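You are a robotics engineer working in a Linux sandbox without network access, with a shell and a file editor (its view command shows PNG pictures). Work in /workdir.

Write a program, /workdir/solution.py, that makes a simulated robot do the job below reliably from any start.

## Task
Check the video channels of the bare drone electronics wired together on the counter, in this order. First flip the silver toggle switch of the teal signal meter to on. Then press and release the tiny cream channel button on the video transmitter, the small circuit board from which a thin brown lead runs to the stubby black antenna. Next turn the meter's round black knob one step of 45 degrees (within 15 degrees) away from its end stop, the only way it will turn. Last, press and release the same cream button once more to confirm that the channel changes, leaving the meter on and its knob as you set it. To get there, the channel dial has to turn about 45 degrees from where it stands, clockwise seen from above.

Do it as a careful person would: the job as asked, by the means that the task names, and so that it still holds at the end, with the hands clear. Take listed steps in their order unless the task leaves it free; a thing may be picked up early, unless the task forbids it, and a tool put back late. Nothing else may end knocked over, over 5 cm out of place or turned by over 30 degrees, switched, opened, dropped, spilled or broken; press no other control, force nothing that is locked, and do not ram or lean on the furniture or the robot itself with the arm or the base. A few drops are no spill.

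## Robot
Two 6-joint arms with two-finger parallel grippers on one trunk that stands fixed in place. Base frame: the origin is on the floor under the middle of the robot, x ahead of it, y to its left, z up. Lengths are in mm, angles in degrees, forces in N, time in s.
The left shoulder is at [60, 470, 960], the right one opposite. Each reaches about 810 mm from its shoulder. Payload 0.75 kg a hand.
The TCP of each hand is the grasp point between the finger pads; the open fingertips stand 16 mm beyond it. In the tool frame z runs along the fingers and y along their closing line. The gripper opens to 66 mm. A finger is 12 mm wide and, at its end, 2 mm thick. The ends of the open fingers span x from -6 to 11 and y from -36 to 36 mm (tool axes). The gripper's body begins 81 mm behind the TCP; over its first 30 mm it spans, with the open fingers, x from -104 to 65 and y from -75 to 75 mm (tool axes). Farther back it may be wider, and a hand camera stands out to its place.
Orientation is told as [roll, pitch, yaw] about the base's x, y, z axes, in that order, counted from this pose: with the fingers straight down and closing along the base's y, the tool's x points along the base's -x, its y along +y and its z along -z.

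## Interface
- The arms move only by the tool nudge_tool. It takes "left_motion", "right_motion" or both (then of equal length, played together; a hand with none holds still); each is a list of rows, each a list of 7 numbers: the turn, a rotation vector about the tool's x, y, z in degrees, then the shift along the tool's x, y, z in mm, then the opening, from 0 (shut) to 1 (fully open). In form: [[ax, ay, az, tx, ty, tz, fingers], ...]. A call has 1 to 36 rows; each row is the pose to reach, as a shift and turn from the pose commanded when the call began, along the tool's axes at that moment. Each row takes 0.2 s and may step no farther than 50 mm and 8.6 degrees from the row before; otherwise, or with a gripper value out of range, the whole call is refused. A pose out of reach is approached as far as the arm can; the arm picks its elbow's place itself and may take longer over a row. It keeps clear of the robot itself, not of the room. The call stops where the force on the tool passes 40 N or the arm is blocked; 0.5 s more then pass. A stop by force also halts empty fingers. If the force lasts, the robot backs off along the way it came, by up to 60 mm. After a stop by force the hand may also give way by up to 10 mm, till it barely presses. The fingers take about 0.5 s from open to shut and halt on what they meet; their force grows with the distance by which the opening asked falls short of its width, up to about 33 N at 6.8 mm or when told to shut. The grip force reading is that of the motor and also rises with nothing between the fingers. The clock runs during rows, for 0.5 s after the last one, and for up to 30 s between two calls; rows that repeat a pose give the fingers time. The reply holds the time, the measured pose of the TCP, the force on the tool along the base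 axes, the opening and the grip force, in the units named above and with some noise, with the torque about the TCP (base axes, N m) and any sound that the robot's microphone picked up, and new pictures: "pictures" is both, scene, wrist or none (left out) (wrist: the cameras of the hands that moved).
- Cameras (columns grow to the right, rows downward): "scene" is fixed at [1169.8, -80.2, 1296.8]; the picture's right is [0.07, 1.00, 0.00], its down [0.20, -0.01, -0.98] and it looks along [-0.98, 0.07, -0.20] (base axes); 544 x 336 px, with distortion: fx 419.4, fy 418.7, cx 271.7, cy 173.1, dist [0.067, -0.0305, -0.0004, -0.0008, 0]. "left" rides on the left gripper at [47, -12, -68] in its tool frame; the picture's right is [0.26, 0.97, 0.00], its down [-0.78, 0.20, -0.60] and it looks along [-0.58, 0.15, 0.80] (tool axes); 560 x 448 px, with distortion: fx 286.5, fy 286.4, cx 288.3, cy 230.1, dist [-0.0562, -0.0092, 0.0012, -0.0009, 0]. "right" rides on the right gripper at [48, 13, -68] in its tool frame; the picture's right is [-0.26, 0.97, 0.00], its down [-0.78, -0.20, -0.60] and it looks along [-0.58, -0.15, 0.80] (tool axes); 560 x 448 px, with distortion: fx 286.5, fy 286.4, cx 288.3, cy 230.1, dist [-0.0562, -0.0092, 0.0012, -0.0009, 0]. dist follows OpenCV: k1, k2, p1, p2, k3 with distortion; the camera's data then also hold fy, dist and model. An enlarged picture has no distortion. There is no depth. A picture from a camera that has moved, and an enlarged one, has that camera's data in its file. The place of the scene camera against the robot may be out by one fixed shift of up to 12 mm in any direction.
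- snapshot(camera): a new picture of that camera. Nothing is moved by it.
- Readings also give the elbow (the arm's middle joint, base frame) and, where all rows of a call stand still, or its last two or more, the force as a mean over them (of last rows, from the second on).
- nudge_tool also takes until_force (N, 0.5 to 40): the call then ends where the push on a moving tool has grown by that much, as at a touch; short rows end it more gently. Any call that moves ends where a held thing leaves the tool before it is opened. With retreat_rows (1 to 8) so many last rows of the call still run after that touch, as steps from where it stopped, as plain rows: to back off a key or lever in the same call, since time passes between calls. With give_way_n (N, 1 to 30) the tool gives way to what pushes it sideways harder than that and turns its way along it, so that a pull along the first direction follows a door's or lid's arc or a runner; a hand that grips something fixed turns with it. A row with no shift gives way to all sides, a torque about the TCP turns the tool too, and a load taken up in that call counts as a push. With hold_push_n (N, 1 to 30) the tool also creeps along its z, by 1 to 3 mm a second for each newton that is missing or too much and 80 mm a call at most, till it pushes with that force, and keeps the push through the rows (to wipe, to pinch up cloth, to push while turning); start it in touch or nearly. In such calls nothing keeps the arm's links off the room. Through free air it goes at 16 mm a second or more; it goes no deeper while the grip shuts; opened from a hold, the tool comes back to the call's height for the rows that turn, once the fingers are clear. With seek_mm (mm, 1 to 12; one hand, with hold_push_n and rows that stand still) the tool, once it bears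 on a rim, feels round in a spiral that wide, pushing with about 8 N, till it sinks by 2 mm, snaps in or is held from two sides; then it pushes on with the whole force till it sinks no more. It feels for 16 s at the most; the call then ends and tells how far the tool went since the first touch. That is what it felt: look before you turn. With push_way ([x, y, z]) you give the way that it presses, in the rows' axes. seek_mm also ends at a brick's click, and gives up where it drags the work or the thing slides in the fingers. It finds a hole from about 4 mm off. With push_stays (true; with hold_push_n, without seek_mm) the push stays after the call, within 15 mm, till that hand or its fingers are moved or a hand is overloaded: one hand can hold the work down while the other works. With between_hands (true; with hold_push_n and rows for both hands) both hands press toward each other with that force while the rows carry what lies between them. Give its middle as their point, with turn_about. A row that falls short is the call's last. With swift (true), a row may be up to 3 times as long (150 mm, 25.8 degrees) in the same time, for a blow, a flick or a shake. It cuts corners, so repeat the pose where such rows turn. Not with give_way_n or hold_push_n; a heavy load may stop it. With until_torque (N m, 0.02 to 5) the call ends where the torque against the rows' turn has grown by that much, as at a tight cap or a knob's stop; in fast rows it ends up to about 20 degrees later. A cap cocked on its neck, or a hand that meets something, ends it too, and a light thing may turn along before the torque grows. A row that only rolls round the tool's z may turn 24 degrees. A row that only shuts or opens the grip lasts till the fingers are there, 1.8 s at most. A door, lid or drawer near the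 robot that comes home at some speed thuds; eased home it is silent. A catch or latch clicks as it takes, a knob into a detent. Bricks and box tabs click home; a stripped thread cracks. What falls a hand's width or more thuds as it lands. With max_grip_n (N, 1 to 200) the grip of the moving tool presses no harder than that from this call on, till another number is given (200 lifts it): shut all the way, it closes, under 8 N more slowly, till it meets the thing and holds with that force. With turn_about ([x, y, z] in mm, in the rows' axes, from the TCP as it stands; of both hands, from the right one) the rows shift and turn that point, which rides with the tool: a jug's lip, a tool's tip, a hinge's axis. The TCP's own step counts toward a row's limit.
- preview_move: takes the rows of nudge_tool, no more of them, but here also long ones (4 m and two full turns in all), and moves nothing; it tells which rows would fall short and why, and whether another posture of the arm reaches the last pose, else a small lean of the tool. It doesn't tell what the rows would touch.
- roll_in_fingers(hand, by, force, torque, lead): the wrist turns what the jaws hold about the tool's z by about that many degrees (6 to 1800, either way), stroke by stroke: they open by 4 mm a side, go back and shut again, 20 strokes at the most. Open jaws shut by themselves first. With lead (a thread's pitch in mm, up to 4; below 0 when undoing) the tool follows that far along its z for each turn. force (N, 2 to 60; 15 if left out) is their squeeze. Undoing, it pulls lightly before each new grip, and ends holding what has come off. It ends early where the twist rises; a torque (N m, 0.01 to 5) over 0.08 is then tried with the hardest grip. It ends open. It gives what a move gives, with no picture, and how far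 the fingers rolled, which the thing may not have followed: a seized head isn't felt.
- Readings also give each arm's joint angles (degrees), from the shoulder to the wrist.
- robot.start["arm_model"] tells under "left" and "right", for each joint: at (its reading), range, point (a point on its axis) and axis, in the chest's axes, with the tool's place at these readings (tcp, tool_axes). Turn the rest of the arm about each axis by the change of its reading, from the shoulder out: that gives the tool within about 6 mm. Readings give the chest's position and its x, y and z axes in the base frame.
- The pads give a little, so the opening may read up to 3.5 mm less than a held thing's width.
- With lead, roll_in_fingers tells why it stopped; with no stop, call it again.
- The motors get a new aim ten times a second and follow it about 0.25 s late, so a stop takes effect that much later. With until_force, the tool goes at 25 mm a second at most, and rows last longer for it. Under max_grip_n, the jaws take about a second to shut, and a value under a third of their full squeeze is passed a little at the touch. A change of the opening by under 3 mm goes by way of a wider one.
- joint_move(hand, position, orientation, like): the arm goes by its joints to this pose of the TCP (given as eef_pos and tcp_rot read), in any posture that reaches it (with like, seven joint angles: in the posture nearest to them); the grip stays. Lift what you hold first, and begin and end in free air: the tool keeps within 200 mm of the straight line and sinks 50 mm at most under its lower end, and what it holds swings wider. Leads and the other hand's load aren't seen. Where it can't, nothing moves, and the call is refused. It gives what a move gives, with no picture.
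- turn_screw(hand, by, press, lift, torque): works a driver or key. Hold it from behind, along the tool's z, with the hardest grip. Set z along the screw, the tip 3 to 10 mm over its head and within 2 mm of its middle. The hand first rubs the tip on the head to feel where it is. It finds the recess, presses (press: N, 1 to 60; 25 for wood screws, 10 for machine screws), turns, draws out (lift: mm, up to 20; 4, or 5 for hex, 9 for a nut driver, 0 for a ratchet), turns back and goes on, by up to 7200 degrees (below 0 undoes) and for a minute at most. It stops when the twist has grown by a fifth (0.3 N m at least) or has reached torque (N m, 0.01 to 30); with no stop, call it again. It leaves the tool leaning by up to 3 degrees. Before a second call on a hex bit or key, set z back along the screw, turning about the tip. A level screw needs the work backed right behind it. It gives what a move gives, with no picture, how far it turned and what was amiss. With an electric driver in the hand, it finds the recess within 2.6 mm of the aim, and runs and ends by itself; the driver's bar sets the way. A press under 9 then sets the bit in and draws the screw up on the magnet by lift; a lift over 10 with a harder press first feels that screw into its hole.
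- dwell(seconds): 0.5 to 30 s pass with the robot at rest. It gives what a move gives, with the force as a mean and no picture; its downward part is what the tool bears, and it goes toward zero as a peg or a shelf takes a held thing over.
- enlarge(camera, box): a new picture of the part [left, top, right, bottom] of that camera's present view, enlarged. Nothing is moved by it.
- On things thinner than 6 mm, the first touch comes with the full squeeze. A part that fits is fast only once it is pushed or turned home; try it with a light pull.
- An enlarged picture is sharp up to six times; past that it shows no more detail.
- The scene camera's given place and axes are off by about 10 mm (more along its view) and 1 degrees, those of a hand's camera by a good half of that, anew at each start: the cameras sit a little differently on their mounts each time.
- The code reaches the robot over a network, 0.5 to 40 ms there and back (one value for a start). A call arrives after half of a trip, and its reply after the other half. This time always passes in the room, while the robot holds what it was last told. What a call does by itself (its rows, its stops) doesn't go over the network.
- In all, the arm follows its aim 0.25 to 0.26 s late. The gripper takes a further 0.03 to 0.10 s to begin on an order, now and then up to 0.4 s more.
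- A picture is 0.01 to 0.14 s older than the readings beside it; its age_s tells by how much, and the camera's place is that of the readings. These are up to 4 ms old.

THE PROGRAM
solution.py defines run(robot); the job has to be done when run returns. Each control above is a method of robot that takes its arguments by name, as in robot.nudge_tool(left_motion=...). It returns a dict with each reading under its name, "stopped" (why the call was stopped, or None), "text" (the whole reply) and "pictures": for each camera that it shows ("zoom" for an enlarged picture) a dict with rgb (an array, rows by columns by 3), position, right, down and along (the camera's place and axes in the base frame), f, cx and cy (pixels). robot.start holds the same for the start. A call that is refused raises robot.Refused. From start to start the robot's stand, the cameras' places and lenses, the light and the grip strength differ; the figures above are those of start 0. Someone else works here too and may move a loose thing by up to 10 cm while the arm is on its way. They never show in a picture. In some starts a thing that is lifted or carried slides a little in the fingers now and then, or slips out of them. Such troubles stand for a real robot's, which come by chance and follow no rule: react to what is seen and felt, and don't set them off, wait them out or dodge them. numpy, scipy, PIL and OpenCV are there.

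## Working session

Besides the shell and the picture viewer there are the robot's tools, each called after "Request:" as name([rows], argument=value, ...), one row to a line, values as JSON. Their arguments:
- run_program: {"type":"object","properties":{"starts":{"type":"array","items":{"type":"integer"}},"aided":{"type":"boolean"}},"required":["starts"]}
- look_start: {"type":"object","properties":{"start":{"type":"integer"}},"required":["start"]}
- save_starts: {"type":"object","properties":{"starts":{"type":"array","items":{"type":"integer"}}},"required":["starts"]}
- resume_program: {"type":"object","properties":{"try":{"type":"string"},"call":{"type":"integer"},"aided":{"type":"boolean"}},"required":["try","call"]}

Start 0 reads:
clock: 0.0
left_eef_pos: [300.6, 470.3, 1157.5]
left_tcp_rot: [0.0, 0.5, 0.0]
left_ft_force: [0.5, -0.1, -0.1]
left_ft_torque: [-0.01, 0.02, -0.02]
left_width: 66.0
left_grasp_force: 0.0
left_joint angles: [-0.1, -19.2, 0.0, 90.8, 0.0, 108.9, -0.2]
left_elbow: [18.1, 470.1, 1263.1]
right_eef_pos: [300.5, -469.9, 1157.9]
right_tcp_rot: [0.1, 0.4, -0.2]
right_ft_force: [0.4, 0.4, 0.9]
right_ft_torque: [0.0, -0.05, 0.02]
right_width: 66.0
right_grasp_force: 0.1
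right_joint angles: [0.0, -19.2, 0.0, 90.8, 0.1, 108.9, 0.2]
right_elbow: [16.9, -469.9, 1263.1]
chest position: [-0.0, 0.1, 960.1]
chest axes: [[1.0, 0.0, 0.0], [0.0, 1.0, 0.0], [0.0, 0.0, 1.0]]
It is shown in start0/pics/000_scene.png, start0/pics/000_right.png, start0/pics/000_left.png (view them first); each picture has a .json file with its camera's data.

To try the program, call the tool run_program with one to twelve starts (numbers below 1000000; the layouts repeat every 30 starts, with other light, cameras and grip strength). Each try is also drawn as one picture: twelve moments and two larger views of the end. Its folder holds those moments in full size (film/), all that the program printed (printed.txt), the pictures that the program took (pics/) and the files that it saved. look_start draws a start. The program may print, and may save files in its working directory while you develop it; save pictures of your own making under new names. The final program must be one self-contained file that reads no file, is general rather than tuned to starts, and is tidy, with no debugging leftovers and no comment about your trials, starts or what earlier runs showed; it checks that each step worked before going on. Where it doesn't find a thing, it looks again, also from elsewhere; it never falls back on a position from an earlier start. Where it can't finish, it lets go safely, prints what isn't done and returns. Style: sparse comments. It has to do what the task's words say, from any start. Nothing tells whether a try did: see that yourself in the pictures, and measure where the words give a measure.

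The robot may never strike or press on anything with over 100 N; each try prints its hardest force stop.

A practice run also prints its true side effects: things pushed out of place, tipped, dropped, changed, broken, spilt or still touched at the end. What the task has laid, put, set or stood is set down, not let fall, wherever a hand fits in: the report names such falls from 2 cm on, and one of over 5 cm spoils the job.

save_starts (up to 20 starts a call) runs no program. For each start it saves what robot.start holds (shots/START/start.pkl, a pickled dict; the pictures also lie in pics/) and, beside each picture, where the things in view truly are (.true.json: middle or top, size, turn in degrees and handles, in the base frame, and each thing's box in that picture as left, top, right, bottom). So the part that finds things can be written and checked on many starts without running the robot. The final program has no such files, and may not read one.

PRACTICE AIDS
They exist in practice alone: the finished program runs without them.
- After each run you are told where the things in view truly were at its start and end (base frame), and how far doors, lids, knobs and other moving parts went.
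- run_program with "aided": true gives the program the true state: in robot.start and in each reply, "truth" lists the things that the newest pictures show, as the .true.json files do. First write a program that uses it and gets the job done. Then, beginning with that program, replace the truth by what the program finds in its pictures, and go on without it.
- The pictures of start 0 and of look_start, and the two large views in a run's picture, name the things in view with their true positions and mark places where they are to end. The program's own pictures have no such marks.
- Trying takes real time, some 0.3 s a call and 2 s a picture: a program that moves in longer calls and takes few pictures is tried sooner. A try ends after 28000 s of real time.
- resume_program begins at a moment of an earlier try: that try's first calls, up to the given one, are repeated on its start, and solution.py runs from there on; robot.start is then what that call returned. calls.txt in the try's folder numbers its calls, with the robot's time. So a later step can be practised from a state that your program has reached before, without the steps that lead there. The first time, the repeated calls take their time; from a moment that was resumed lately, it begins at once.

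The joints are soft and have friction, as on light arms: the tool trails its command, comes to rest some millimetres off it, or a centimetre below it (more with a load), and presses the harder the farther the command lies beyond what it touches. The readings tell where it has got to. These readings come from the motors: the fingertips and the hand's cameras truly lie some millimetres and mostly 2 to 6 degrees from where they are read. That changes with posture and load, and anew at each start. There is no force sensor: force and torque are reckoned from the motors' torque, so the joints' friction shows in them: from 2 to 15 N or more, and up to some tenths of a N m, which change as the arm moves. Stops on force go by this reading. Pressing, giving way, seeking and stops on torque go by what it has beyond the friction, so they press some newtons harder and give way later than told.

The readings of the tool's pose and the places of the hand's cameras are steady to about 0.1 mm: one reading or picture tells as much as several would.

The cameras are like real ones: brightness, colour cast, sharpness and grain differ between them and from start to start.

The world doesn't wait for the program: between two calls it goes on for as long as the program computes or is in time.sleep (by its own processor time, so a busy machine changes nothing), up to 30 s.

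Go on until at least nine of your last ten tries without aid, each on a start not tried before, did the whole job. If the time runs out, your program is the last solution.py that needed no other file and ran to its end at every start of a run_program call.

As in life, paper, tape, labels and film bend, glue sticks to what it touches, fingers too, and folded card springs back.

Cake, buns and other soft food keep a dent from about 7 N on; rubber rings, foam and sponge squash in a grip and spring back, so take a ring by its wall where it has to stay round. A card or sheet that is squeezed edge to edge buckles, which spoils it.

```bash
cd /workdir; ls -laR . | head -50; cat start0/pics/*.json; nproc; free -g; python3 -c "import cv2, numpy, scipy; print(cv2.__version__, numpy.__version__, scipy.__version__)"; pip list 2>/dev/null
```

```text
.:
total 16
drwxr-xr-x  4 agent agent 4096 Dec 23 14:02 .
drwxr-xr-x 22 root  root  4096 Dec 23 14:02 ..
drwxr-xr-x  2 agent agent 4096 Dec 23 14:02 pics
drwxr-xr-x  3 agent agent 4096 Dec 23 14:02 start0

./pics:
total 8
drwxr-xr-x 2 agent agent 4096 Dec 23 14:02 .
drwxr-xr-x 4 agent agent 4096 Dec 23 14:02 ..

./start0:
total 12
drwxr-xr-x 3 agent agent 4096 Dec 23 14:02 .
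drwxr-xr-x 4 agent agent 4096 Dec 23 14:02 ..
drwxr-xr-x 2 agent agent 4096 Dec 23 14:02 pics

./start0/pics:
total 1184
drwxr-xr-x 2 agent agent   4096 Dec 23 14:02 .
drwxr-xr-x 3 agent agent   4096 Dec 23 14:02 ..
-rw-r--r-- 1 agent agent    276 Jan  1  1970 000_left.json
-rw-r--r-- 1 agent agent 445670 Jan  1  1970 000_left.png
-rw-r--r-- 1 agent agent    278 Jan  1  1970 000_right.json
-rw-r--r-- 1 agent agent 449158 Jan  1  1970 000_right.png
-rw-r--r-- 1 agent agent    274 Jan  1  1970 000_scene.json
-rw-r--r-- 1 agent agent 291188 Jan  1  1970 000_scene.png
{"position": [254.2, 458.0, 1224.8], "right": [-0.2557, 0.9668, 0.0019], "down": [0.7806, 0.2052, 0.5904], "along": [0.5704, 0.1525, -0.8071], "f": 286.5, "cx": 288.3, "cy": 230.1, "fy": 286.4, "dist": [-0.0562, -0.0092, 0.0012, -0.0009, 0], "model": "radial", "age_s": 0.086}{"position": [253.9, -456.1, 1225.2], "right": [0.2589, 0.9659, -0.0007], "down": [0.779, -0.2084, 0.5915], "along": [0.5711, -0.1536, -0.8064], "f": 286.5, "cx": 288.3, "cy": 230.1, "fy": 286.4, "dist": [-0.0562, -0.0092, 0.0012, -0.0009, 0], "model": "radial", "age_s": 0.097}{"position": [1169.8, -80.2, 1296.8], "right": [0.0704, 0.9975, 0.0], "down": [0.1959, -0.0138, -0.9805], "along": [-0.9781, 0.069, -0.1964], "f": 419.4, "cx": 271.7, "cy": 173.1, "fy": 418.7, "dist": [0.067, -0.0305, -0.0004, -0.0008, 0], "model": "radial", "age_s": 0.071}2
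               total        used        free      shared  buff/cache   available
Mem:               3           0           3           0           0           3
Swap:              0           0           0
4.12.0 2.3.5 1.16.1
```

View /workdir/start0/pics/000_scene.png

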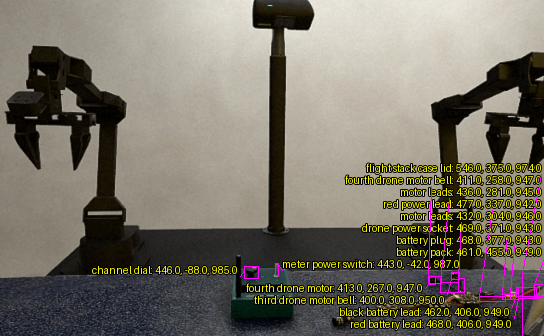

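View /workdir/start0/pics/000_right.png

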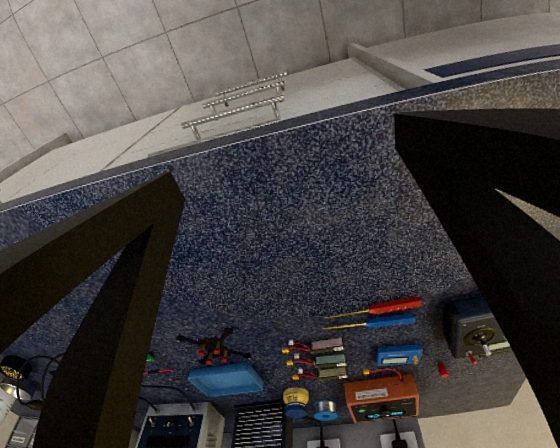

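View /workdir/start0/pics/000_left.png

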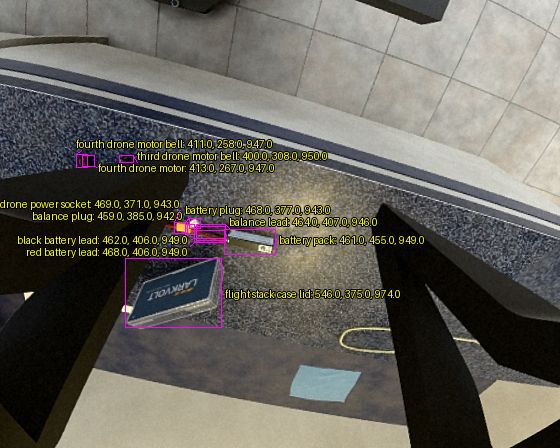

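Request:
save_starts(starts=[0,1,2,3,4,5,6,7,8,9,10,11,12,13,14,15,16,17,18,19])

```text
shots/0: start.pkl, pics/000_scene.true.json, pics/000_right.true.json, pics/000_left.true.json
shots/1: start.pkl, pics/000_scene.true.json, pics/000_right.true.json, pics/000_left.true.json
shots/2: start.pkl, pics/000_scene.true.json, pics/000_right.true.json, pics/000_left.true.json
shots/3: start.pkl, pics/000_scene.true.json, pics/000_right.true.json, pics/000_left.true.json
shots/4: start.pkl, pics/000_scene.true.json, pics/000_right.true.json, pics/000_left.true.json
shots/5: start.pkl, pics/000_scene.true.json, pics/000_right.true.json, pics/000_left.true.json
shots/6: start.pkl, pics/000_scene.true.json, pics/000_right.true.json, pics/000_left.true.json
shots/7: start.pkl, pics/000_scene.true.json, pics/000_right.true.json, pics/000_left.true.json
shots/8: start.pkl, pics/000_scene.true.json, pics/000_right.true.json, pics/000_left.true.json
shots/9: start.pkl, pics/000_scene.true.json, pics/000_right.true.json, pics/000_left.true.json
shots/10: start.pkl, pics/000_scene.true.json, pics/000_right.true.json, pics/000_left.true.json
shots/11: start.pkl, pics/000_scene.true.json, pics/000_right.true.json, pics/000_left.true.json
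shots/12: start.pkl, pics/000_scene.true.json, pics/000_right.true.json, pics/000_left.true.json
shots/13: start.pkl, pics/000_scene.true.json, pics/000_right.true.json, pics/000_left.true.json
shots/14: start.pkl, pics/000_scene.true.json, pics/000_right.true.json, pics/000_left.true.json
shots/15: start.pkl, pics/000_scene.true.json, pics/000_right.true.json, pics/000_left.true.json
shots/16: start.pkl, pics/000_scene.true.json, pics/000_right.true.json, pics/000_left.true.json
shots/17: start.pkl, pics/000_scene.true.json, pics/000_right.true.json, pics/000_left.true.json
shots/18: start.pkl, pics/000_scene.true.json, pics/000_right.true.json, pics/000_left.true.json
shots/19: start.pkl, pics/000_scene.true.json, pics/000_right.true.json, pics/000_left.true.json
```

Request:
look_start(start=1)

```text
clock: 0.0
left_eef_pos: [300.2, 469.7, 1157.8]
left_tcp_rot: [0.1, 0.5, 0.1]
left_ft_force: [-0.4, -0.1, -0.8]
left_ft_torque: [-0.02, 0.0, -0.02]
left_width: 65.9
left_grasp_force: 0.0
left_joint angles: [0.1, -19.2, 0.0, 90.8, -0.1, 108.9, 0.2]
left_elbow: [17.9, 470.1, 1263.0]
right_eef_pos: [300.5, -469.4, 1157.9]
right_tcp_rot: [0.1, 0.4, -0.1]
right_ft_force: [0.2, 0.6, 0.0]
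right_ft_torque: [-0.04, 0.04, 0.01]
right_width: 65.9
right_grasp_force: 0.0
right_joint angles: [0.0, -19.2, 0.0, 90.8, 0.1, 108.9, 0.1]
right_elbow: [17.0, -470.0, 1262.9]
chest position: [-0.1, 0.0, 959.9]
chest axes: [[1.0, 0.0, 0.0], [0.0, 1.0, 0.0], [0.0, 0.0, 1.0]]
pictures: runs/002_start1/pics/000_scene.png, runs/002_start1/pics/000_right.png, runs/002_start1/pics/000_left.png
```

```bash
cd /workdir; ls -R shots/0; cat shots/0/pics/000_scene.true.json; echo; cat shots/0/pics/000_left.true.json; echo; python3 -c "
import pickle
d=pickle.load(open('shots/0/start.pkl','rb'))
for k,v in d.items():
    if k=='pictures':
        for c,p in v.items(): print(c,{a:(b if a!='rgb' else b.shape) for a,b in p.items()})
    else: print(k,repr(v))
"
```

```text
shots/0:
pics
start.pkl

shots/0/pics:
000_left.json
000_left.png
000_left.true.json
000_right.json
000_right.png
000_right.true.json
000_scene.json
000_scene.png
000_scene.true.json
{"time_s": 0.0, "things": [{"name": "meter power switch", "centre": [443.0, -42.0, 987.0], "handles": [[442.0, -42.0, 991.0]], "moves": "turns", "axis": [0.0, 1.0, 0.0], "pivot": [447.0, -42.0, 976.0], "now": -18.0, "shut_open": [-18.0, 18.0], "box": [275, 263, 278, 275]}, {"name": "channel dial", "centre": [446.0, -88.0, 985.0], "handles": [[446.0, -88.0, 987.0]], "moves": "turns", "axis": [0.0, 0.0, -1.0], "pivot": [446.0, -88.0, 974.0], "now": -0.0, "shut_open": [0.0, 180.0], "box": [244, 266, 258, 278]}, {"name": "battery pack", "centre": [461.0, 455.0, 949.0], "size": [58.0, 12.0, 18.0], "yaw": -87.0, "tilt": 0, "foot_top_z": [940.0, 957.0], "box": [534, 284, 559, 296]}, {"name": "black battery lead", "centre": [462.0, 406.0, 949.0], "corners": [[465.0, 386.0, 943.0], [459.0, 426.0, 955.0], [459.0, 426.0, 955.0], [465.0, 386.0, 943.0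]], "top_z": 955.0, "box": [516, 287, 536, 296]}, {"name": "balance lead", "centre": [464.0, 407.0, 946.0], "corners": [[462.0, 388.0, 942.0], [462.0, 426.0, 954.0], [462.0, 426.0, 954.0], [462.0, 388.0, 942.0]], "top_z": 954.0}, {"name": "red battery lead", "centre": [468.0, 406.0, 949.0], "corners": [[470.0, 386.0, 943.0], [465.0, 426.0, 955.0], [465.0, 426.0, 955.0], [470.0, 386.0, 943.0]], "top_z": 955.0, "box": [518, 287, 539, 298]}, {"name": "balance plug", "centre": [459.0, 385.0, 942.0], "size": [8.0, 10.0, 4.0], "yaw": -134.0, "tilt": 0, "foot_top_z": [940.0, 944.0]}, {"name": "third drone motor bell", "centre": [400.0, 308.0, 950.0], "moves": "turns", "axis": [-0.62, -0.31, 0.72], "pivot": [405.0, 310.0, 945.0], "now": -0.0, "shut_open": [0.0, 360.0], "box": [451, 272, 459, 279]}, {"name": "battery plug", "centre": [468.0, 377.0, 943.0], "size": [5.0, 10.0, 11.0], "yaw": 78.0, "tilt": 90, "foot_top_z": [940.0, 945.0], "box": [510, 293, 518, 299]}, {"name": "drone power socket", "centre": [469.0, 371.0, 943.0], "size": [5.0, 10.0, 10.0], "yaw": 78.0, "tilt": 90, "foot_top_z": [940.0, 945.0], "box": [502, 294, 513, 299]}, {"name": "motor leads", "centre": [432.0, 304.0, 946.0], "corners": [[453.0, 296.0, 944.0], [414.0, 310.0, 952.0], [414.0, 310.0, 952.0], [453.0, 296.0, 944.0]], "top_z": 953.0, "box": [458, 278, 464, 292]}, {"name": "red power lead", "centre": [477.0, 337.0, 942.0], "corners": [[480.0, 312.0, 944.0], [472.0, 362.0, 943.0], [472.0, 362.0, 943.0], [480.0, 312.0, 944.0]], "top_z": 944.0, "box": [479, 296, 505, 301]}, {"name": "fourth drone motor", "centre": [413.0, 267.0, 947.0], "size": [19.0, 13.0, 8.0], "yaw": 9.0, "tilt": 90, "foot_top_z": [940.0, 955.0], "box": [429, 276, 441, 283]}, {"name": "motor leads", "centre": [436.0, 281.0, 945.0], "corners":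 [[454.0, 284.0, 944.0], [454.0, 284.0, 944.0], [421.0, 271.0, 948.0], [421.0, 271.0, 948.0]], "top_z": 948.0, "box": [440, 282, 458, 292]}, {"name": "fourth drone motor bell", "centre": [411.0, 258.0, 947.0], "moves": "turns", "axis": [0.16, -0.99, 0.0], "pivot": [410.0, 266.0, 947.0], "now": 0.2, "shut_open": [0.0, 360.0], "box": [428, 276, 435, 284]}, {"name": "flight stack case lid", "centre": [546.0, 375.0, 974.0], "handles": [[544.0, 373.0, 941.0]], "moves": "turns", "axis": [-0.63, 0.78, 0.0], "pivot": [554.0, 382.0, 1006.0], "now": -0.0, "shut_open": [0.0, 170.0], "box": [522, 273, 560, 336]}]}
{"time_s": 0.0, "things": [{"name": "meter power switch", "centre": [443.0, -42.0, 987.0], "handles": [[442.0, -42.0, 991.0]], "moves": "turns", "axis": [0.0, 1.0, 0.0], "pivot": [447.0, -42.0, 976.0], "now": -18.0, "shut_open": [-18.0, 18.0]}, {"name": "channel dial", "centre": [446.0, -88.0, 985.0], "handles": [[446.0, -88.0, 987.0]], "moves": "turns", "axis": [0.0, 0.0, -1.0], "pivot": [446.0, -88.0, 974.0], "now": -0.0, "shut_open": [0.0, 180.0]}, {"name": "battery pack", "centre": [461.0, 455.0, 949.0], "size": [58.0, 12.0, 18.0], "yaw": -87.0, "tilt": 0, "foot_top_z": [940.0, 957.0], "box": [224, 229, 275, 254]}, {"name": "black battery lead", "centre": [462.0, 406.0, 949.0], "corners": [[465.0, 386.0, 943.0], [459.0, 426.0, 955.0], [459.0, 426.0, 955.0], [465.0, 386.0, 943.0]], "top_z": 955.0, "box": [194, 226, 225, 238]}, {"name": "balance lead", "centre": [464.0, 407.0, 946.0], "corners": [[462.0, 388.0, 942.0], [462.0, 426.0, 954.0], [462.0, 426.0, 954.0], [462.0, 388.0, 942.0]], "top_z": 954.0, "box": [196, 224, 225, 240]}, {"name": "red battery lead", "centre": [468.0, 406.0, 949.0], "corners": [[470.0, 386.0, 943.0], [465.0, 426.0, 955.0], [465.0, 426.0, 955.0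], [470.0, 386.0, 943.0]], "top_z": 955.0, "box": [194, 230, 224, 242]}, {"name": "balance plug", "centre": [459.0, 385.0, 942.0], "size": [8.0, 10.0, 4.0], "yaw": -134.0, "tilt": 0, "foot_top_z": [940.0, 944.0], "box": [189, 218, 200, 228]}, {"name": "third drone motor bell", "centre": [400.0, 308.0, 950.0], "moves": "turns", "axis": [-0.62, -0.31, 0.72], "pivot": [405.0, 310.0, 945.0], "now": -0.0, "shut_open": [0.0, 360.0], "box": [119, 155, 133, 162]}, {"name": "battery plug", "centre": [468.0, 377.0, 943.0], "size": [5.0, 10.0, 11.0], "yaw": 78.0, "tilt": 90, "foot_top_z": [940.0, 945.0], "box": [185, 224, 194, 234]}, {"name": "drone power socket", "centre": [469.0, 371.0, 943.0], "size": [5.0, 10.0, 10.0], "yaw": 78.0, "tilt": 90, "foot_top_z": [940.0, 945.0], "box": [174, 222, 187, 233]}, {"name": "motor leads", "centre": [432.0, 304.0, 946.0], "corners": [[453.0, 296.0, 944.0], [414.0, 310.0, 952.0], [414.0, 310.0, 952.0], [453.0, 296.0, 944.0]], "top_z": 953.0}, {"name": "red power lead", "centre": [477.0, 337.0, 942.0], "corners": [[480.0, 312.0, 944.0], [472.0, 362.0, 943.0], [472.0, 362.0, 943.0], [480.0, 312.0, 944.0]], "top_z": 944.0}, {"name": "fourth drone motor", "centre": [413.0, 267.0, 947.0], "size": [19.0, 13.0, 8.0], "yaw": 9.0, "tilt": 90, "foot_top_z": [940.0, 955.0], "box": [82, 155, 94, 166]}, {"name": "motor leads", "centre": [436.0, 281.0, 945.0], "corners": [[454.0, 284.0, 944.0], [454.0, 284.0, 944.0], [421.0, 271.0, 948.0], [421.0, 271.0, 948.0]], "top_z": 948.0}, {"name": "fourth drone motor bell", "centre": [411.0, 258.0, 947.0], "moves": "turns", "axis": [0.16, -0.99, 0.0], "pivot": [410.0, 266.0, 947.0], "now": 0.2, "shut_open": [0.0, 360.0], "box": [76, 154, 87, 167]}, {"name": "flight stack case lid", "centre": [546.0, 375.0, 974.0],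 "handles": [[544.0, 373.0, 941.0]], "moves": "turns", "axis": [-0.63, 0.78, 0.0], "pivot": [554.0, 382.0, 1006.0], "now": -0.0, "shut_open": [0.0, 170.0], "box": [125, 258, 221, 327]}]}
stopped None
text 'clock: 0.0\nleft_eef_pos: [300.6, 470.3, 1157.5]\nleft_tcp_rot: [0.0, 0.5, 0.0]\nleft_ft_force: [0.5, -0.1, -0.1]\nleft_ft_torque: [-0.01, 0.02, -0.02]\nleft_width: 66.0\nleft_grasp_force: 0.0\nleft_joint angles: [-0.1, -19.2, 0.0, 90.8, 0.0, 108.9, -0.2]\nleft_elbow: [18.1, 470.1, 1263.1]\nright_eef_pos: [300.5, -469.9, 1157.9]\nright_tcp_rot: [0.1, 0.4, -0.2]\nright_ft_force: [0.4, 0.4, 0.9]\nright_ft_torque: [0.0, -0.05, 0.02]\nright_width: 66.0\nright_grasp_force: 0.1\nright_joint angles: [0.0, -19.2, 0.0, 90.8, 0.1, 108.9, 0.2]\nright_elbow: [16.9, -469.9, 1263.1]\nchest position: [-0.0, 0.1, 960.1]\nchest axes: [[1.0, 0.0, 0.0], [0.0, 1.0, 0.0], [0.0, 0.0, 1.0]]'
clock 0.0
left_eef_pos [300.6, 470.3, 1157.5]
left_tcp_rot [0.0, 0.5, 0.0]
left_ft_force [0.5, -0.1, -0.1]
left_ft_torque [-0.01, 0.02, -0.02]
left_width 66.0
left_grasp_force 0.0
left_joint angles [-0.1, -19.2, 0.0, 90.8, 0.0, 108.9, -0.2]
left_elbow [18.1, 470.1, 1263.1]
right_eef_pos [300.5, -469.9, 1157.9]
right_tcp_rot [0.1, 0.4, -0.2]
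right_ft_force [0.4, 0.4, 0.9]
right_ft_torque [0.0, -0.05, 0.02]
right_width 66.0
right_grasp_force 0.1
right_joint angles [0.0, -19.2, 0.0, 90.8, 0.1, 108.9, 0.2]
right_elbow [16.9, -469.9, 1263.1]
chest position [-0.0, 0.1, 960.1]
chest axes [[1.0, 0.0, 0.0], [0.0, 1.0, 0.0], [0.0, 0.0, 1.0]]
scene {'position': array([1169.8,  -80.2, 1296.8]), 'right': array([0.0704, 0.9975, 0.    ]), 'down': array([ 0.1959, -0.0138, -0.9805]), 'along': array([-0.9781,  0.069 , -0.1964]), 'f': 419.4, 'cx': 271.7, 'cy': 173.1, 'fy': 418.7, 'dist': array([ 0.067 , -0.0305, -0.0004, -0.0008,  0.    ]), 'model': 'radial', 'age_s': 0.071, 'rgb': (336, 544, 3)}
right {'position': array([ 253.9, -456.1, 1225.2]), 'right': array([ 2.589e-01,  9.659e-01, -7.000e-04]), 'down': array([ 0.779 , -0.2084,  0.5915]), 'along': array([ 0.5711, -0.1536, -0.8064]), 'f': 286.5, 'cx': 288.3, 'cy': 230.1, 'fy': 286.4, 'dist': array([-0.0562, -0.0092,  0.0012, -0.0009,  0.    ]), 'model': 'radial', 'age_s': 0.097, 'rgb': (448, 560, 3)}
left {'position': array([ 254.2,  458. , 1224.8]), 'right': array([-0.2557,  0.9668,  0.0019]), 'down': array([0.7806, 0.2052, 0.5904]), 'along': array([ 0.5704,  0.1525, -0.8071]), 'f': 286.5, 'cx': 288.3, 'cy': 230.1, 'fy': 286.4, 'dist': array([-0.0562, -0.0092,  0.0012, -0.0009,  0.    ]), 'model': 'radial', 'age_s': 0.086, 'rgb': (448, 560, 3)}
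arm_model {'left': {'at': [-0.13, -19.17, 0.0, 90.85, 0.01, 108.9, -0.22], 'range': [[-175.0, 175.0], [-104.0, 70.0], [0.0, 0.0], [2.0, 178.0], [-175.0, 175.0], [-105.0, 126.0], [-175.0, 175.0]], 'point': [[60.0, 470.0, -48.0], [60.0, 470.0, 0.0], [60.0, 470.0, 0.0], [17.7, 469.9, 302.9], [207.6, 470.3, 365.8], [302.5, 470.6, 397.2], [301.4, 470.5, 292.5]], 'axis': [[0.0, 0.0, -1.0], [-0.0023, 1.0, 0.0], [0.0, 0.0, 0.0], [-0.0023, 1.0, 0.0], [-0.9493, -0.0022, -0.3144], [-0.0022, 1.0, -0.0002], [0.0101, 0.0002, 1.0]], 'slides': [False, False, False, False, False, False, False], 'tcp': [300.6, 470.5, 197.5], 'tool_axes': [[-1.0, 0.0008, 0.0093], [0.0008, 1.0, -0.0003], [-0.0093, -0.0002, -1.0]]}, 'right': {'at': [0.0, -19.24, 0.0, 90.82, 0.06, 108.91, 0.15], 'range': [[-175.0, 175.0], [-104.0, 70.0], [0.0, 0.0], [2.0, 178.0], [-175.0, 175.0], [-105.0, 126.0], [-175.0, 175.0]], 'point': [[60.0, -470.0, -48.1], [60.0, -470.0, 0.0], [60.0, -470.0, 0.0], [17.4, -470.0, 302.9], [207.1, -470.0, 366.1], [302.0, -470.0, 397.7], [301.1, -469.9, 292.9]], 'axis': [[0.0, 0.0, 1.0], [0.0001, 1.0, 0.0], [0.0, 0.0, 0.0], [0.0001, 1.0, 0.0], [0.9488, 0.0, 0.316], [-0.0003, 1.0, 0.0011], [-0.0085, 0.0011, -1.0]], 'slides': [False, False, False, False, False, False, False], 'tcp': [300.4, -469.8, 197.9], 'tool_axes': [[-1.0, 0.0031, 0.0077], [0.0031, 1.0, 0.001], [-0.0077, 0.0011, -1.0]]}}
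```

Request:
save_starts(starts=[20,21,22,23,24,25,26,27,28,29])

```text
shots/20: start.pkl, pics/000_scene.true.json, pics/000_right.true.json, pics/000_left.true.json
shots/21: start.pkl, pics/000_scene.true.json, pics/000_right.true.json, pics/000_left.true.json
shots/22: start.pkl, pics/000_scene.true.json, pics/000_right.true.json, pics/000_left.true.json
shots/23: start.pkl, pics/000_scene.true.json, pics/000_right.true.json, pics/000_left.true.json
shots/24: start.pkl, pics/000_scene.true.json, pics/000_right.true.json, pics/000_left.true.json
shots/25: start.pkl, pics/000_scene.true.json, pics/000_right.true.json, pics/000_left.true.json
shots/26: start.pkl, pics/000_scene.true.json, pics/000_right.true.json, pics/000_left.true.json
shots/27: start.pkl, pics/000_scene.true.json, pics/000_right.true.json, pics/000_left.true.json
shots/28: start.pkl, pics/000_scene.true.json, pics/000_right.true.json, pics/000_left.true.json
shots/29: start.pkl, pics/000_scene.true.json, pics/000_right.true.json, pics/000_left.true.json
```

View /workdir/runs/002_start1/pics/000_scene.png

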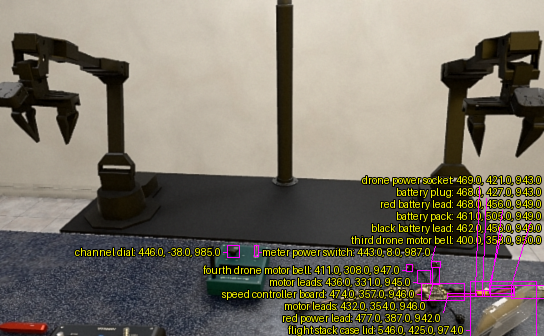

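```bash
cd /workdir; cat > tab.py <<'E'
import json,pickle,numpy as np
from PIL import Image
names=set()
ims=[]
for s in range(30):
    T={}
    for c in ['scene','left','right']:
        for t in json.load(open(f'shots/{s}/pics/000_{c}.true.json'))['things']:
            T[t['name']]=t; names.add(t['name'])
    d=pickle.load(open(f'shots/{s}/start.pkl','rb'))
    p=d['pictures']['scene']
    g=lambda n,k:T.get(n,{}).get(k)
    print(s,'sw',g('meter power switch','pivot'),g('meter power switch','axis'),g('meter power switch','now'),'dial',g('channel dial','pivot'),g('channel dial','axis'),g('channel dial','now'),'bat',g('battery pack','centre'),g('battery pack','yaw'),'cam',p['position'],p['f'],d['left_eef_pos'],d['chest position'])
    ims.append(p['rgb'])
print(names)
for k in range(3):
    g=np.vstack([np.hstack(ims[k*10+i*2:k*10+i*2+2]) for i in range(5)]) if 0 else None
ims+= [ims[0]*0]*6
for k in range(3):
    Image.fromarray(np.vstack([np.hstack(ims[k*12+i*3:k*12+i*3+3]) for i in range(4)])).save(f'pics/m{k}.png')
E
python3 tab.py
```

```text
0 sw [447.0, -42.0, 976.0] [0.0, 1.0, 0.0] -18.0 dial [446.0, -88.0, 974.0] [0.0, 0.0, -1.0] -0.0 bat [461.0, 455.0, 949.0] -87.0 cam [1169.8  -80.2 1296.8] 419.4 [300.6, 470.3, 1157.5] [-0.0, 0.1, 960.1]
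1 sw [447.0, 8.0, 976.0] [0.0, 1.0, 0.0] -18.0 dial [446.0, -38.0, 974.0] [0.0, 0.0, -1.0] -0.0 bat [461.0, 505.0, 949.0] -87.0 cam [1123.4  134.5 1455.7] 419.2 [300.2, 469.7, 1157.8] [-0.1, 0.0, 959.9]
2 sw [397.0, 8.0, 976.0] [0.0, 1.0, 0.0] -18.0 dial [396.0, -38.0, 974.0] [0.0, 0.0, -1.0] -0.0 bat [411.0, 505.0, 949.0] -87.0 cam [1078.1 -282.8 1315.8] 411.9 [300.2, 469.8, 1158.2] [0.1, 0.1, 960.0]
3 sw [447.0, -42.0, 976.0] [0.0, 1.0, 0.0] -18.0 dial [446.0, -88.0, 974.0] [0.0, 0.0, -1.0] -0.0 bat [461.0, 455.0, 949.0] -87.0 cam [ 878.7 -649.5 1333.3] 453.6 [300.3, 470.2, 1158.4] [-0.0, -0.0, 960.0]
4 sw [447.0, 8.0, 976.0] [0.0, 1.0, 0.0] -18.0 dial [446.0, -38.0, 974.0] [0.0, 0.0, -1.0] -0.0 bat [461.0, 505.0, 949.0] -87.0 cam [ 596.8  798.1 1409.2] 446.4 [300.1, 470.3, 1158.1] [-0.0, 0.0, 960.0]
5 sw None None None dial [396.0, -38.0, 974.0] [0.0, 0.0, -1.0] -0.0 bat [411.0, 505.0, 949.0] -87.0 cam [-160.3 -718.2 1514.7] 453.6 [300.1, 470.1, 1158.1] [0.1, 0.0, 960.0]
6 sw [447.0, -42.0, 976.0] [0.0, 1.0, 0.0] -18.0 dial [446.0, -88.0, 974.0] [0.0, 0.0, -1.0] -0.0 bat [461.0, 455.0, 949.0] -87.0 cam [1089.7  369.6 1305.7] 443.2 [300.3, 469.7, 1157.9] [0.1, -0.0, 960.0]
7 sw [447.0, 8.0, 976.0] [0.0, 1.0, 0.0] -18.0 dial [446.0, -38.0, 974.0] [0.0, 0.0, -1.0] -0.0 bat [461.0, 505.0, 949.0] -87.0 cam [1025.6 -363.2 1511.1] 446.6 [300.6, 470.1, 1158.4] [-0.0, 0.0, 960.2]
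8 sw None None None dial [496.0, -38.0, 974.0] [0.0, 0.0, -1.0] -0.0 bat [511.0, 505.0, 949.0] -87.0 cam [1183.5  897.9 1359.4] 453.6 [300.5, 469.9, 1158.9] [0.0, 0.0, 960.1]
9 sw [447.0, -42.0, 976.0] [0.0, 1.0, 0.0] -18.0 dial [446.0, -88.0, 974.0] [0.0, 0.0, -1.0] -0.0 bat [461.0, 455.0, 949.0] -87.0 cam [ 869.9 -619.6 1443.9] 453.6 [300.4, 470.4, 1157.8] [0.2, -0.1, 960.0]
10 sw [447.0, 8.0, 976.0] [0.0, 1.0, 0.0] -18.0 dial [446.0, -38.0, 974.0] [0.0, 0.0, -1.0] -0.0 bat [461.0, 505.0, 949.0] -87.0 cam [1147.7  -93.2 1388.9] 419.6 [300.4, 469.9, 1157.7] [-0.2, -0.1, 959.9]
11 sw [497.0, 8.0, 976.0] [0.0, 1.0, 0.0] -18.0 dial [496.0, -38.0, 974.0] [0.0, 0.0, -1.0] -0.0 bat [511.0, 505.0, 949.0] -87.0 cam [ 617.3  803.9 1439.8] 448.2 [300.5, 469.8, 1158.7] [0.0, -0.0, 959.9]
12 sw [447.0, 8.0, 976.0] [0.0, 1.0, 0.0] -18.0 dial [446.0, -38.0, 974.0] [0.0, 0.0, -1.0] -0.0 bat [461.0, 505.0, 949.0] -87.0 cam [1143.2   63.9 1415.9] 418.2 [300.4, 470.0, 1158.4] [-0.0, 0.1, 960.1]
13 sw [497.0, 8.0, 976.0] [0.0, 1.0, 0.0] -18.0 dial [496.0, -38.0, 974.0] [0.0, 0.0, -1.0] -0.0 bat [511.0, 505.0, 949.0] -87.0 cam [ 878.3  696.6 1329.3] 430.9 [300.3, 469.8, 1158.2] [-0.0, -0.1, 960.0]
14 sw [447.0, 8.0, 976.0] [0.0, 1.0, 0.0] -18.0 dial [446.0, -38.0, 974.0] [0.0, 0.0, -1.0] -0.0 bat [461.0, 505.0, 949.0] -87.0 cam [ 955.7  502.3 1482.3] 441.6 [300.4, 469.9, 1158.0] [-0.1, -0.1, 959.9]
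15 sw [397.0, 8.0, 976.0] [0.0, 1.0, 0.0] -18.0 dial [396.0, -38.0, 974.0] [0.0, 0.0, -1.0] -0.0 bat [411.0, 505.0, 949.0] -87.0 cam [1067.1  231.4 1425.6] 406.3 [300.8, 469.6, 1157.8] [-0.1, -0.0, 960.0]
16 sw [447.0, 8.0, 976.0] [0.0, 1.0, 0.0] -18.0 dial [446.0, -38.0, 974.0] [0.0, 0.0, -1.0] -0.0 bat [461.0, 505.0, 949.0] -87.0 cam [ 964.1 -465.9 1512. ] 453.6 [300.3, 469.8, 1158.1] [-0.2, 0.1, 960.2]
17 sw [497.0, 8.0, 976.0] [0.0, 1.0, 0.0] -18.0 dial [496.0, -38.0, 974.0] [0.0, 0.0, -1.0] -0.0 bat [511.0, 505.0, 949.0] -87.0 cam [ 666.2  815.1 1338.7] 448.1 [300.6, 469.9, 1158.1] [0.1, 0.0, 960.1]
18 sw [397.0, 8.0, 976.0] [0.0, 1.0, 0.0] -18.0 dial [396.0, -38.0, 974.0] [0.0, 0.0, -1.0] -0.0 bat [411.0, 505.0, 949.0] -87.0 cam [ 820.2 -669.9 1309. ] 453.6 [300.6, 470.4, 1157.7] [0.0, 0.0, 959.9]
19 sw [397.0, 8.0, 976.0] [0.0, 1.0, 0.0] -18.0 dial [396.0, -38.0, 974.0] [0.0, 0.0, -1.0] -0.0 bat [411.0, 505.0, 949.0] -87.0 cam [ 681.  -725.5 1442.9] 453.6 [300.6, 469.7, 1158.3] [-0.1, 0.2, 959.8]
20 sw [497.0, 8.0, 976.0] [0.0, 1.0, 0.0] -18.0 dial [496.0, -38.0, 974.0] [0.0, 0.0, -1.0] -0.0 bat [511.0, 505.0, 949.0] -87.0 cam [ 925.8  635.2 1387.4] 428.2 [300.3, 470.7, 1158.1] [-0.0, -0.1, 959.8]
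21 sw [497.0, 8.0, 976.0] [0.0, 1.0, 0.0] -18.0 dial [496.0, -38.0, 974.0] [0.0, 0.0, -1.0] -0.0 bat [511.0, 505.0, 949.0] -87.0 cam [ 783.2 -767.1 1296.4] 453.6 [300.3, 469.9, 1158.2] [0.2, 0.0, 959.8]
22 sw [397.0, 8.0, 976.0] [0.0, 1.0, 0.0] -18.0 dial [396.0, -38.0, 974.0] [0.0, 0.0, -1.0] -0.0 bat [411.0, 505.0, 949.0] -87.0 cam [ 553.7 -787.5 1438.9] 453.6 [300.8, 470.1, 1158.3] [0.1, 0.1, 960.0]
23 sw [497.0, 8.0, 976.0] [0.0, 1.0, 0.0] -18.0 dial [496.0, -38.0, 974.0] [0.0, 0.0, -1.0] -0.0 bat [511.0, 505.0, 949.0] -87.0 cam [1064.4  470.1 1385.4] 436.0 [300.3, 470.3, 1157.6] [0.0, -0.0, 960.1]
24 sw [497.0, 8.0, 976.0] [0.0, 1.0, 0.0] -18.0 dial [496.0, -38.0, 974.0] [0.0, 0.0, -1.0] -0.0 bat [511.0, 505.0, 949.0] -87.0 cam [ 905.3  652.7 1385.1] 427.2 [300.4, 470.5, 1157.8] [-0.1, -0.1, 960.0]
25 sw [497.0, 8.0, 976.0] [0.0, 1.0, 0.0] -18.0 dial [496.0, -38.0, 974.0] [0.0, 0.0, -1.0] -0.0 bat [511.0, 505.0, 949.0] -87.0 cam [ 701.3 -804.4 1304.2] 453.6 [300.8, 470.4, 1158.3] [-0.0, -0.2, 960.0]
26 sw [497.0, 8.0, 976.0] [0.0, 1.0, 0.0] -18.0 dial [496.0, -38.0, 974.0] [0.0, 0.0, -1.0] -0.0 bat [511.0, 505.0, 949.0] -87.0 cam [1213.8    8.  1367.4] 440.0 [300.6, 470.0, 1157.4] [0.1, 0.1, 959.8]
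27 sw [497.0, 8.0, 976.0] [0.0, 1.0, 0.0] -18.0 dial [496.0, -38.0, 974.0] [0.0, 0.0, -1.0] -0.0 bat [511.0, 505.0, 949.0] -87.0 cam [1009.7 -575.3 1319.3] 453.6 [300.2, 470.6, 1158.2] [0.0, -0.0, 960.0]
28 sw [497.0, 8.0, 976.0] [0.0, 1.0, 0.0] -18.0 dial [496.0, -38.0, 974.0] [0.0, 0.0, -1.0] -0.0 bat [511.0, 505.0, 949.0] -87.0 cam [1172.4  104.  1471.5] 439.6 [300.7, 470.1, 1158.1] [-0.0, -0.0, 960.1]
29 sw [497.0, 8.0, 976.0] [0.0, 1.0, 0.0] -18.0 dial [496.0, -38.0, 974.0] [0.0, 0.0, -1.0] -0.0 bat [511.0, 505.0, 949.0] -87.0 cam [ 922.9  654.2 1340.2] 429.3 [300.4, 470.5, 1157.7] [-0.0, 0.2, 960.1]
{'second drone motor bell', 'meter power switch', 'red battery lead', 'battery pack', 'drone power socket', 'balance lead', 'speed controller board', 'flight controller board', 'first drone motor bell', 'battery plug', 'channel dial', 'third drone motor bell', 'motor leads', 'third drone motor', 'ribbon cable', 'fourth drone motor bell', 'black power lead', 'flight stack case lid', 'balance plug', 'drone camera', 'flight stack case', 'fourth drone motor', 'red power lead', 'black battery lead'}
```

View /workdir/pics/m0.png

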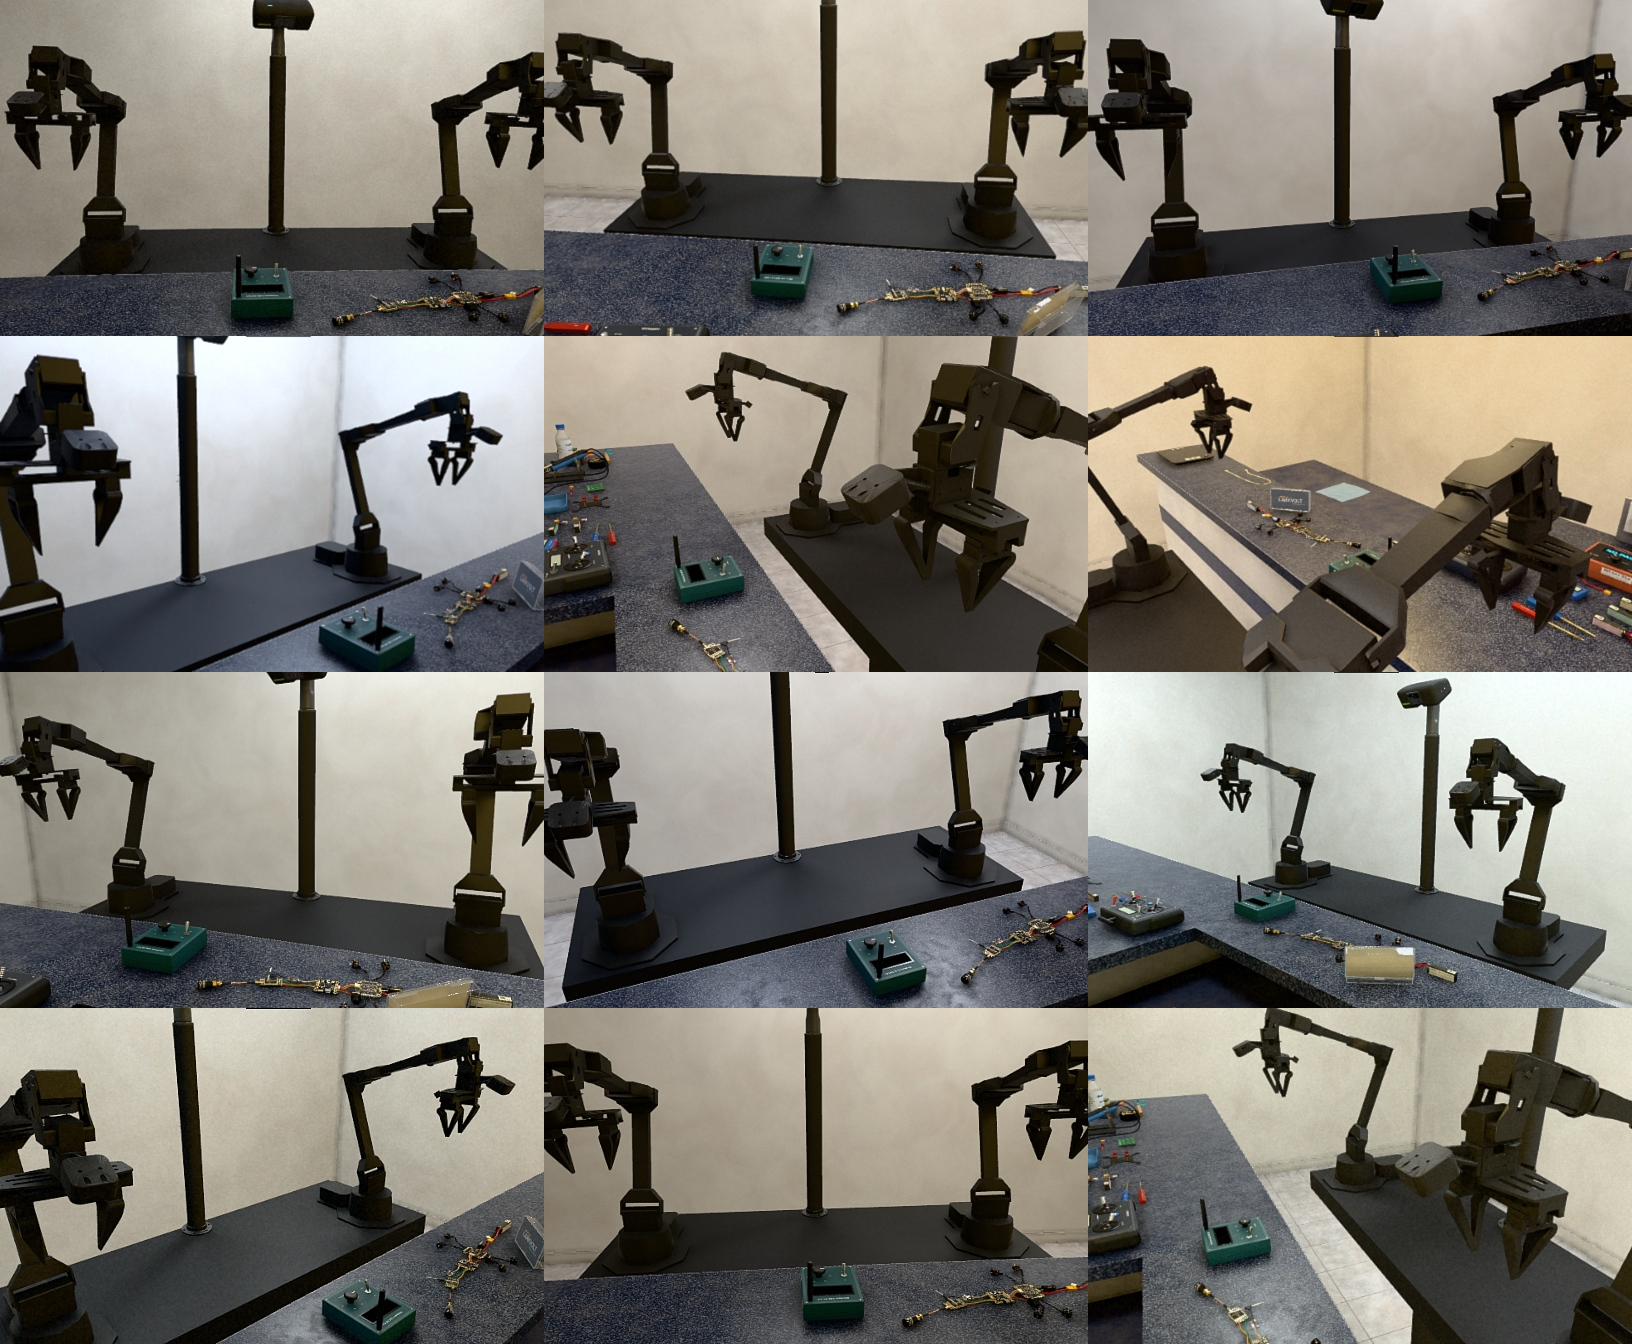

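View /workdir/pics/m1.png

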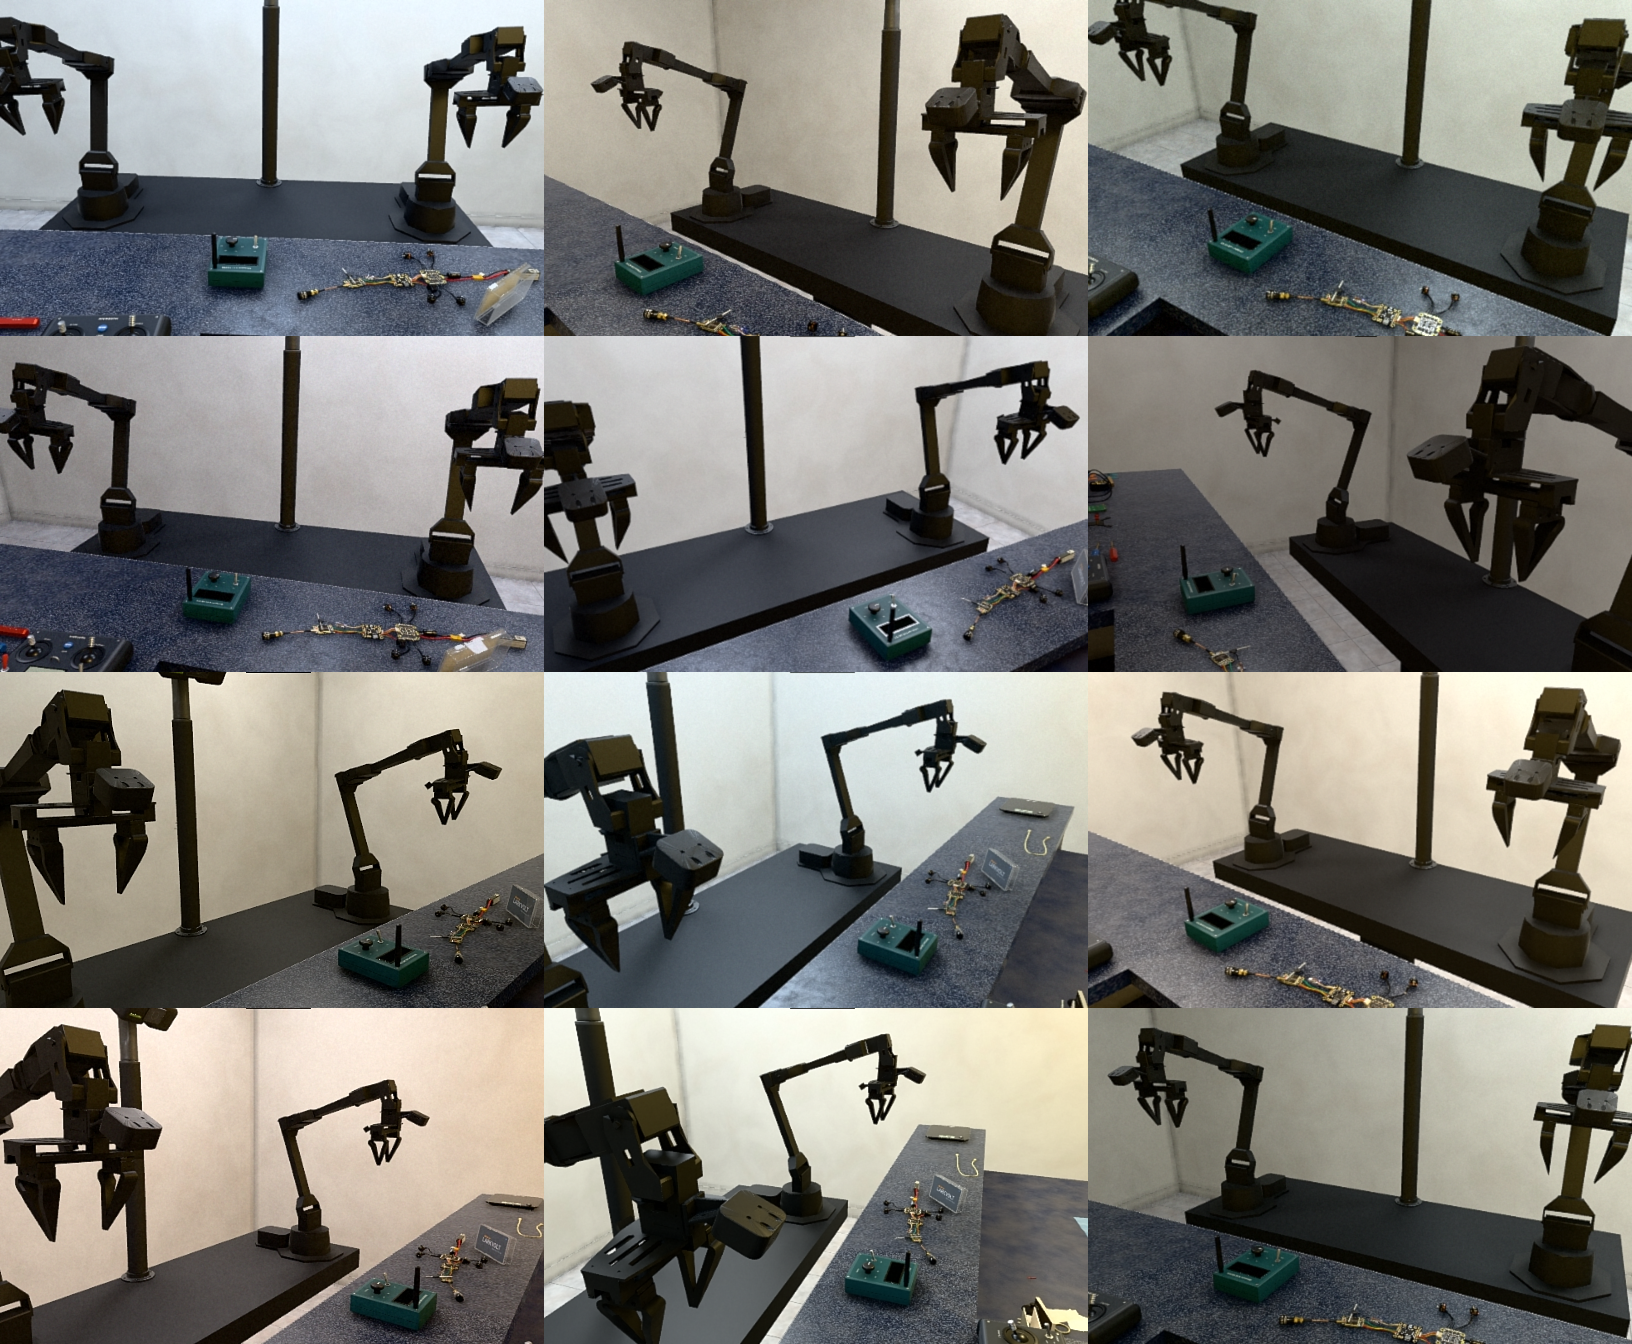

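```bash
cd /workdir; cat > solution.py <<'E'
import numpy as np, pickle, os, json
from scipy.spatial.transform import Rotation as Rot
def run(robot):
    print(os.getcwd(), os.listdir('.'), [a for a in dir(robot) if not a.startswith('_')])
    r=robot.joint_move(hand='left',position=[470,170,1050],orientation=[0,0,-35])
    print(r['text'])
    r=robot.joint_move(hand='right',position=[470,-70,1080],orientation=[0,0,20])
    print(r['text'])
    r=robot.nudge_tool(left_motion=[[0,0,0,0,0,0,1]],right_motion=[[0,0,0,0,0,0,1]],pictures='both')
    print(r['text']); print(r.keys())
    for t in r['truth']: print(t)
    r=robot.enlarge(camera='left',box=[150,20,430,244]); print(r['text']); print(r.keys()); print({k:v for k,v in r['pictures']['zoom'].items() if k!='rgb'}, r['pictures']['zoom']['rgb'].shape)
    for t in r.get('truth',[]): print(t)
    r=robot.enlarge(camera='right',box=[150,20,430,244])
    r=robot.joint_move(hand='left',position=[440,170,1000],orientation=[0,0,-35])
    r=robot.joint_move(hand='right',position=[430,-70,1040],orientation=[0,0,20])
    r=robot.nudge_tool(left_motion=[[0,0,0,0,0,0,1]],right_motion=[[0,0,0,0,0,0,1]],pictures='both')
    print(r['text'])
    for t in r['truth']: print(t)
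    r=robot.enlarge(camera='left',box=[150,80,430,304])
    r=robot.enlarge(camera='right',box=[150,80,430,304])
    r=robot.nudge_tool(left_motion=[[0,0,0,0,0,0,0]],right_motion=[[0,0,0,0,0,0,0]],pictures='both')
    print(r['text'])
    r=robot.enlarge(camera='left',box=[220,150,360,262])
E
```

```text
(no output)
```

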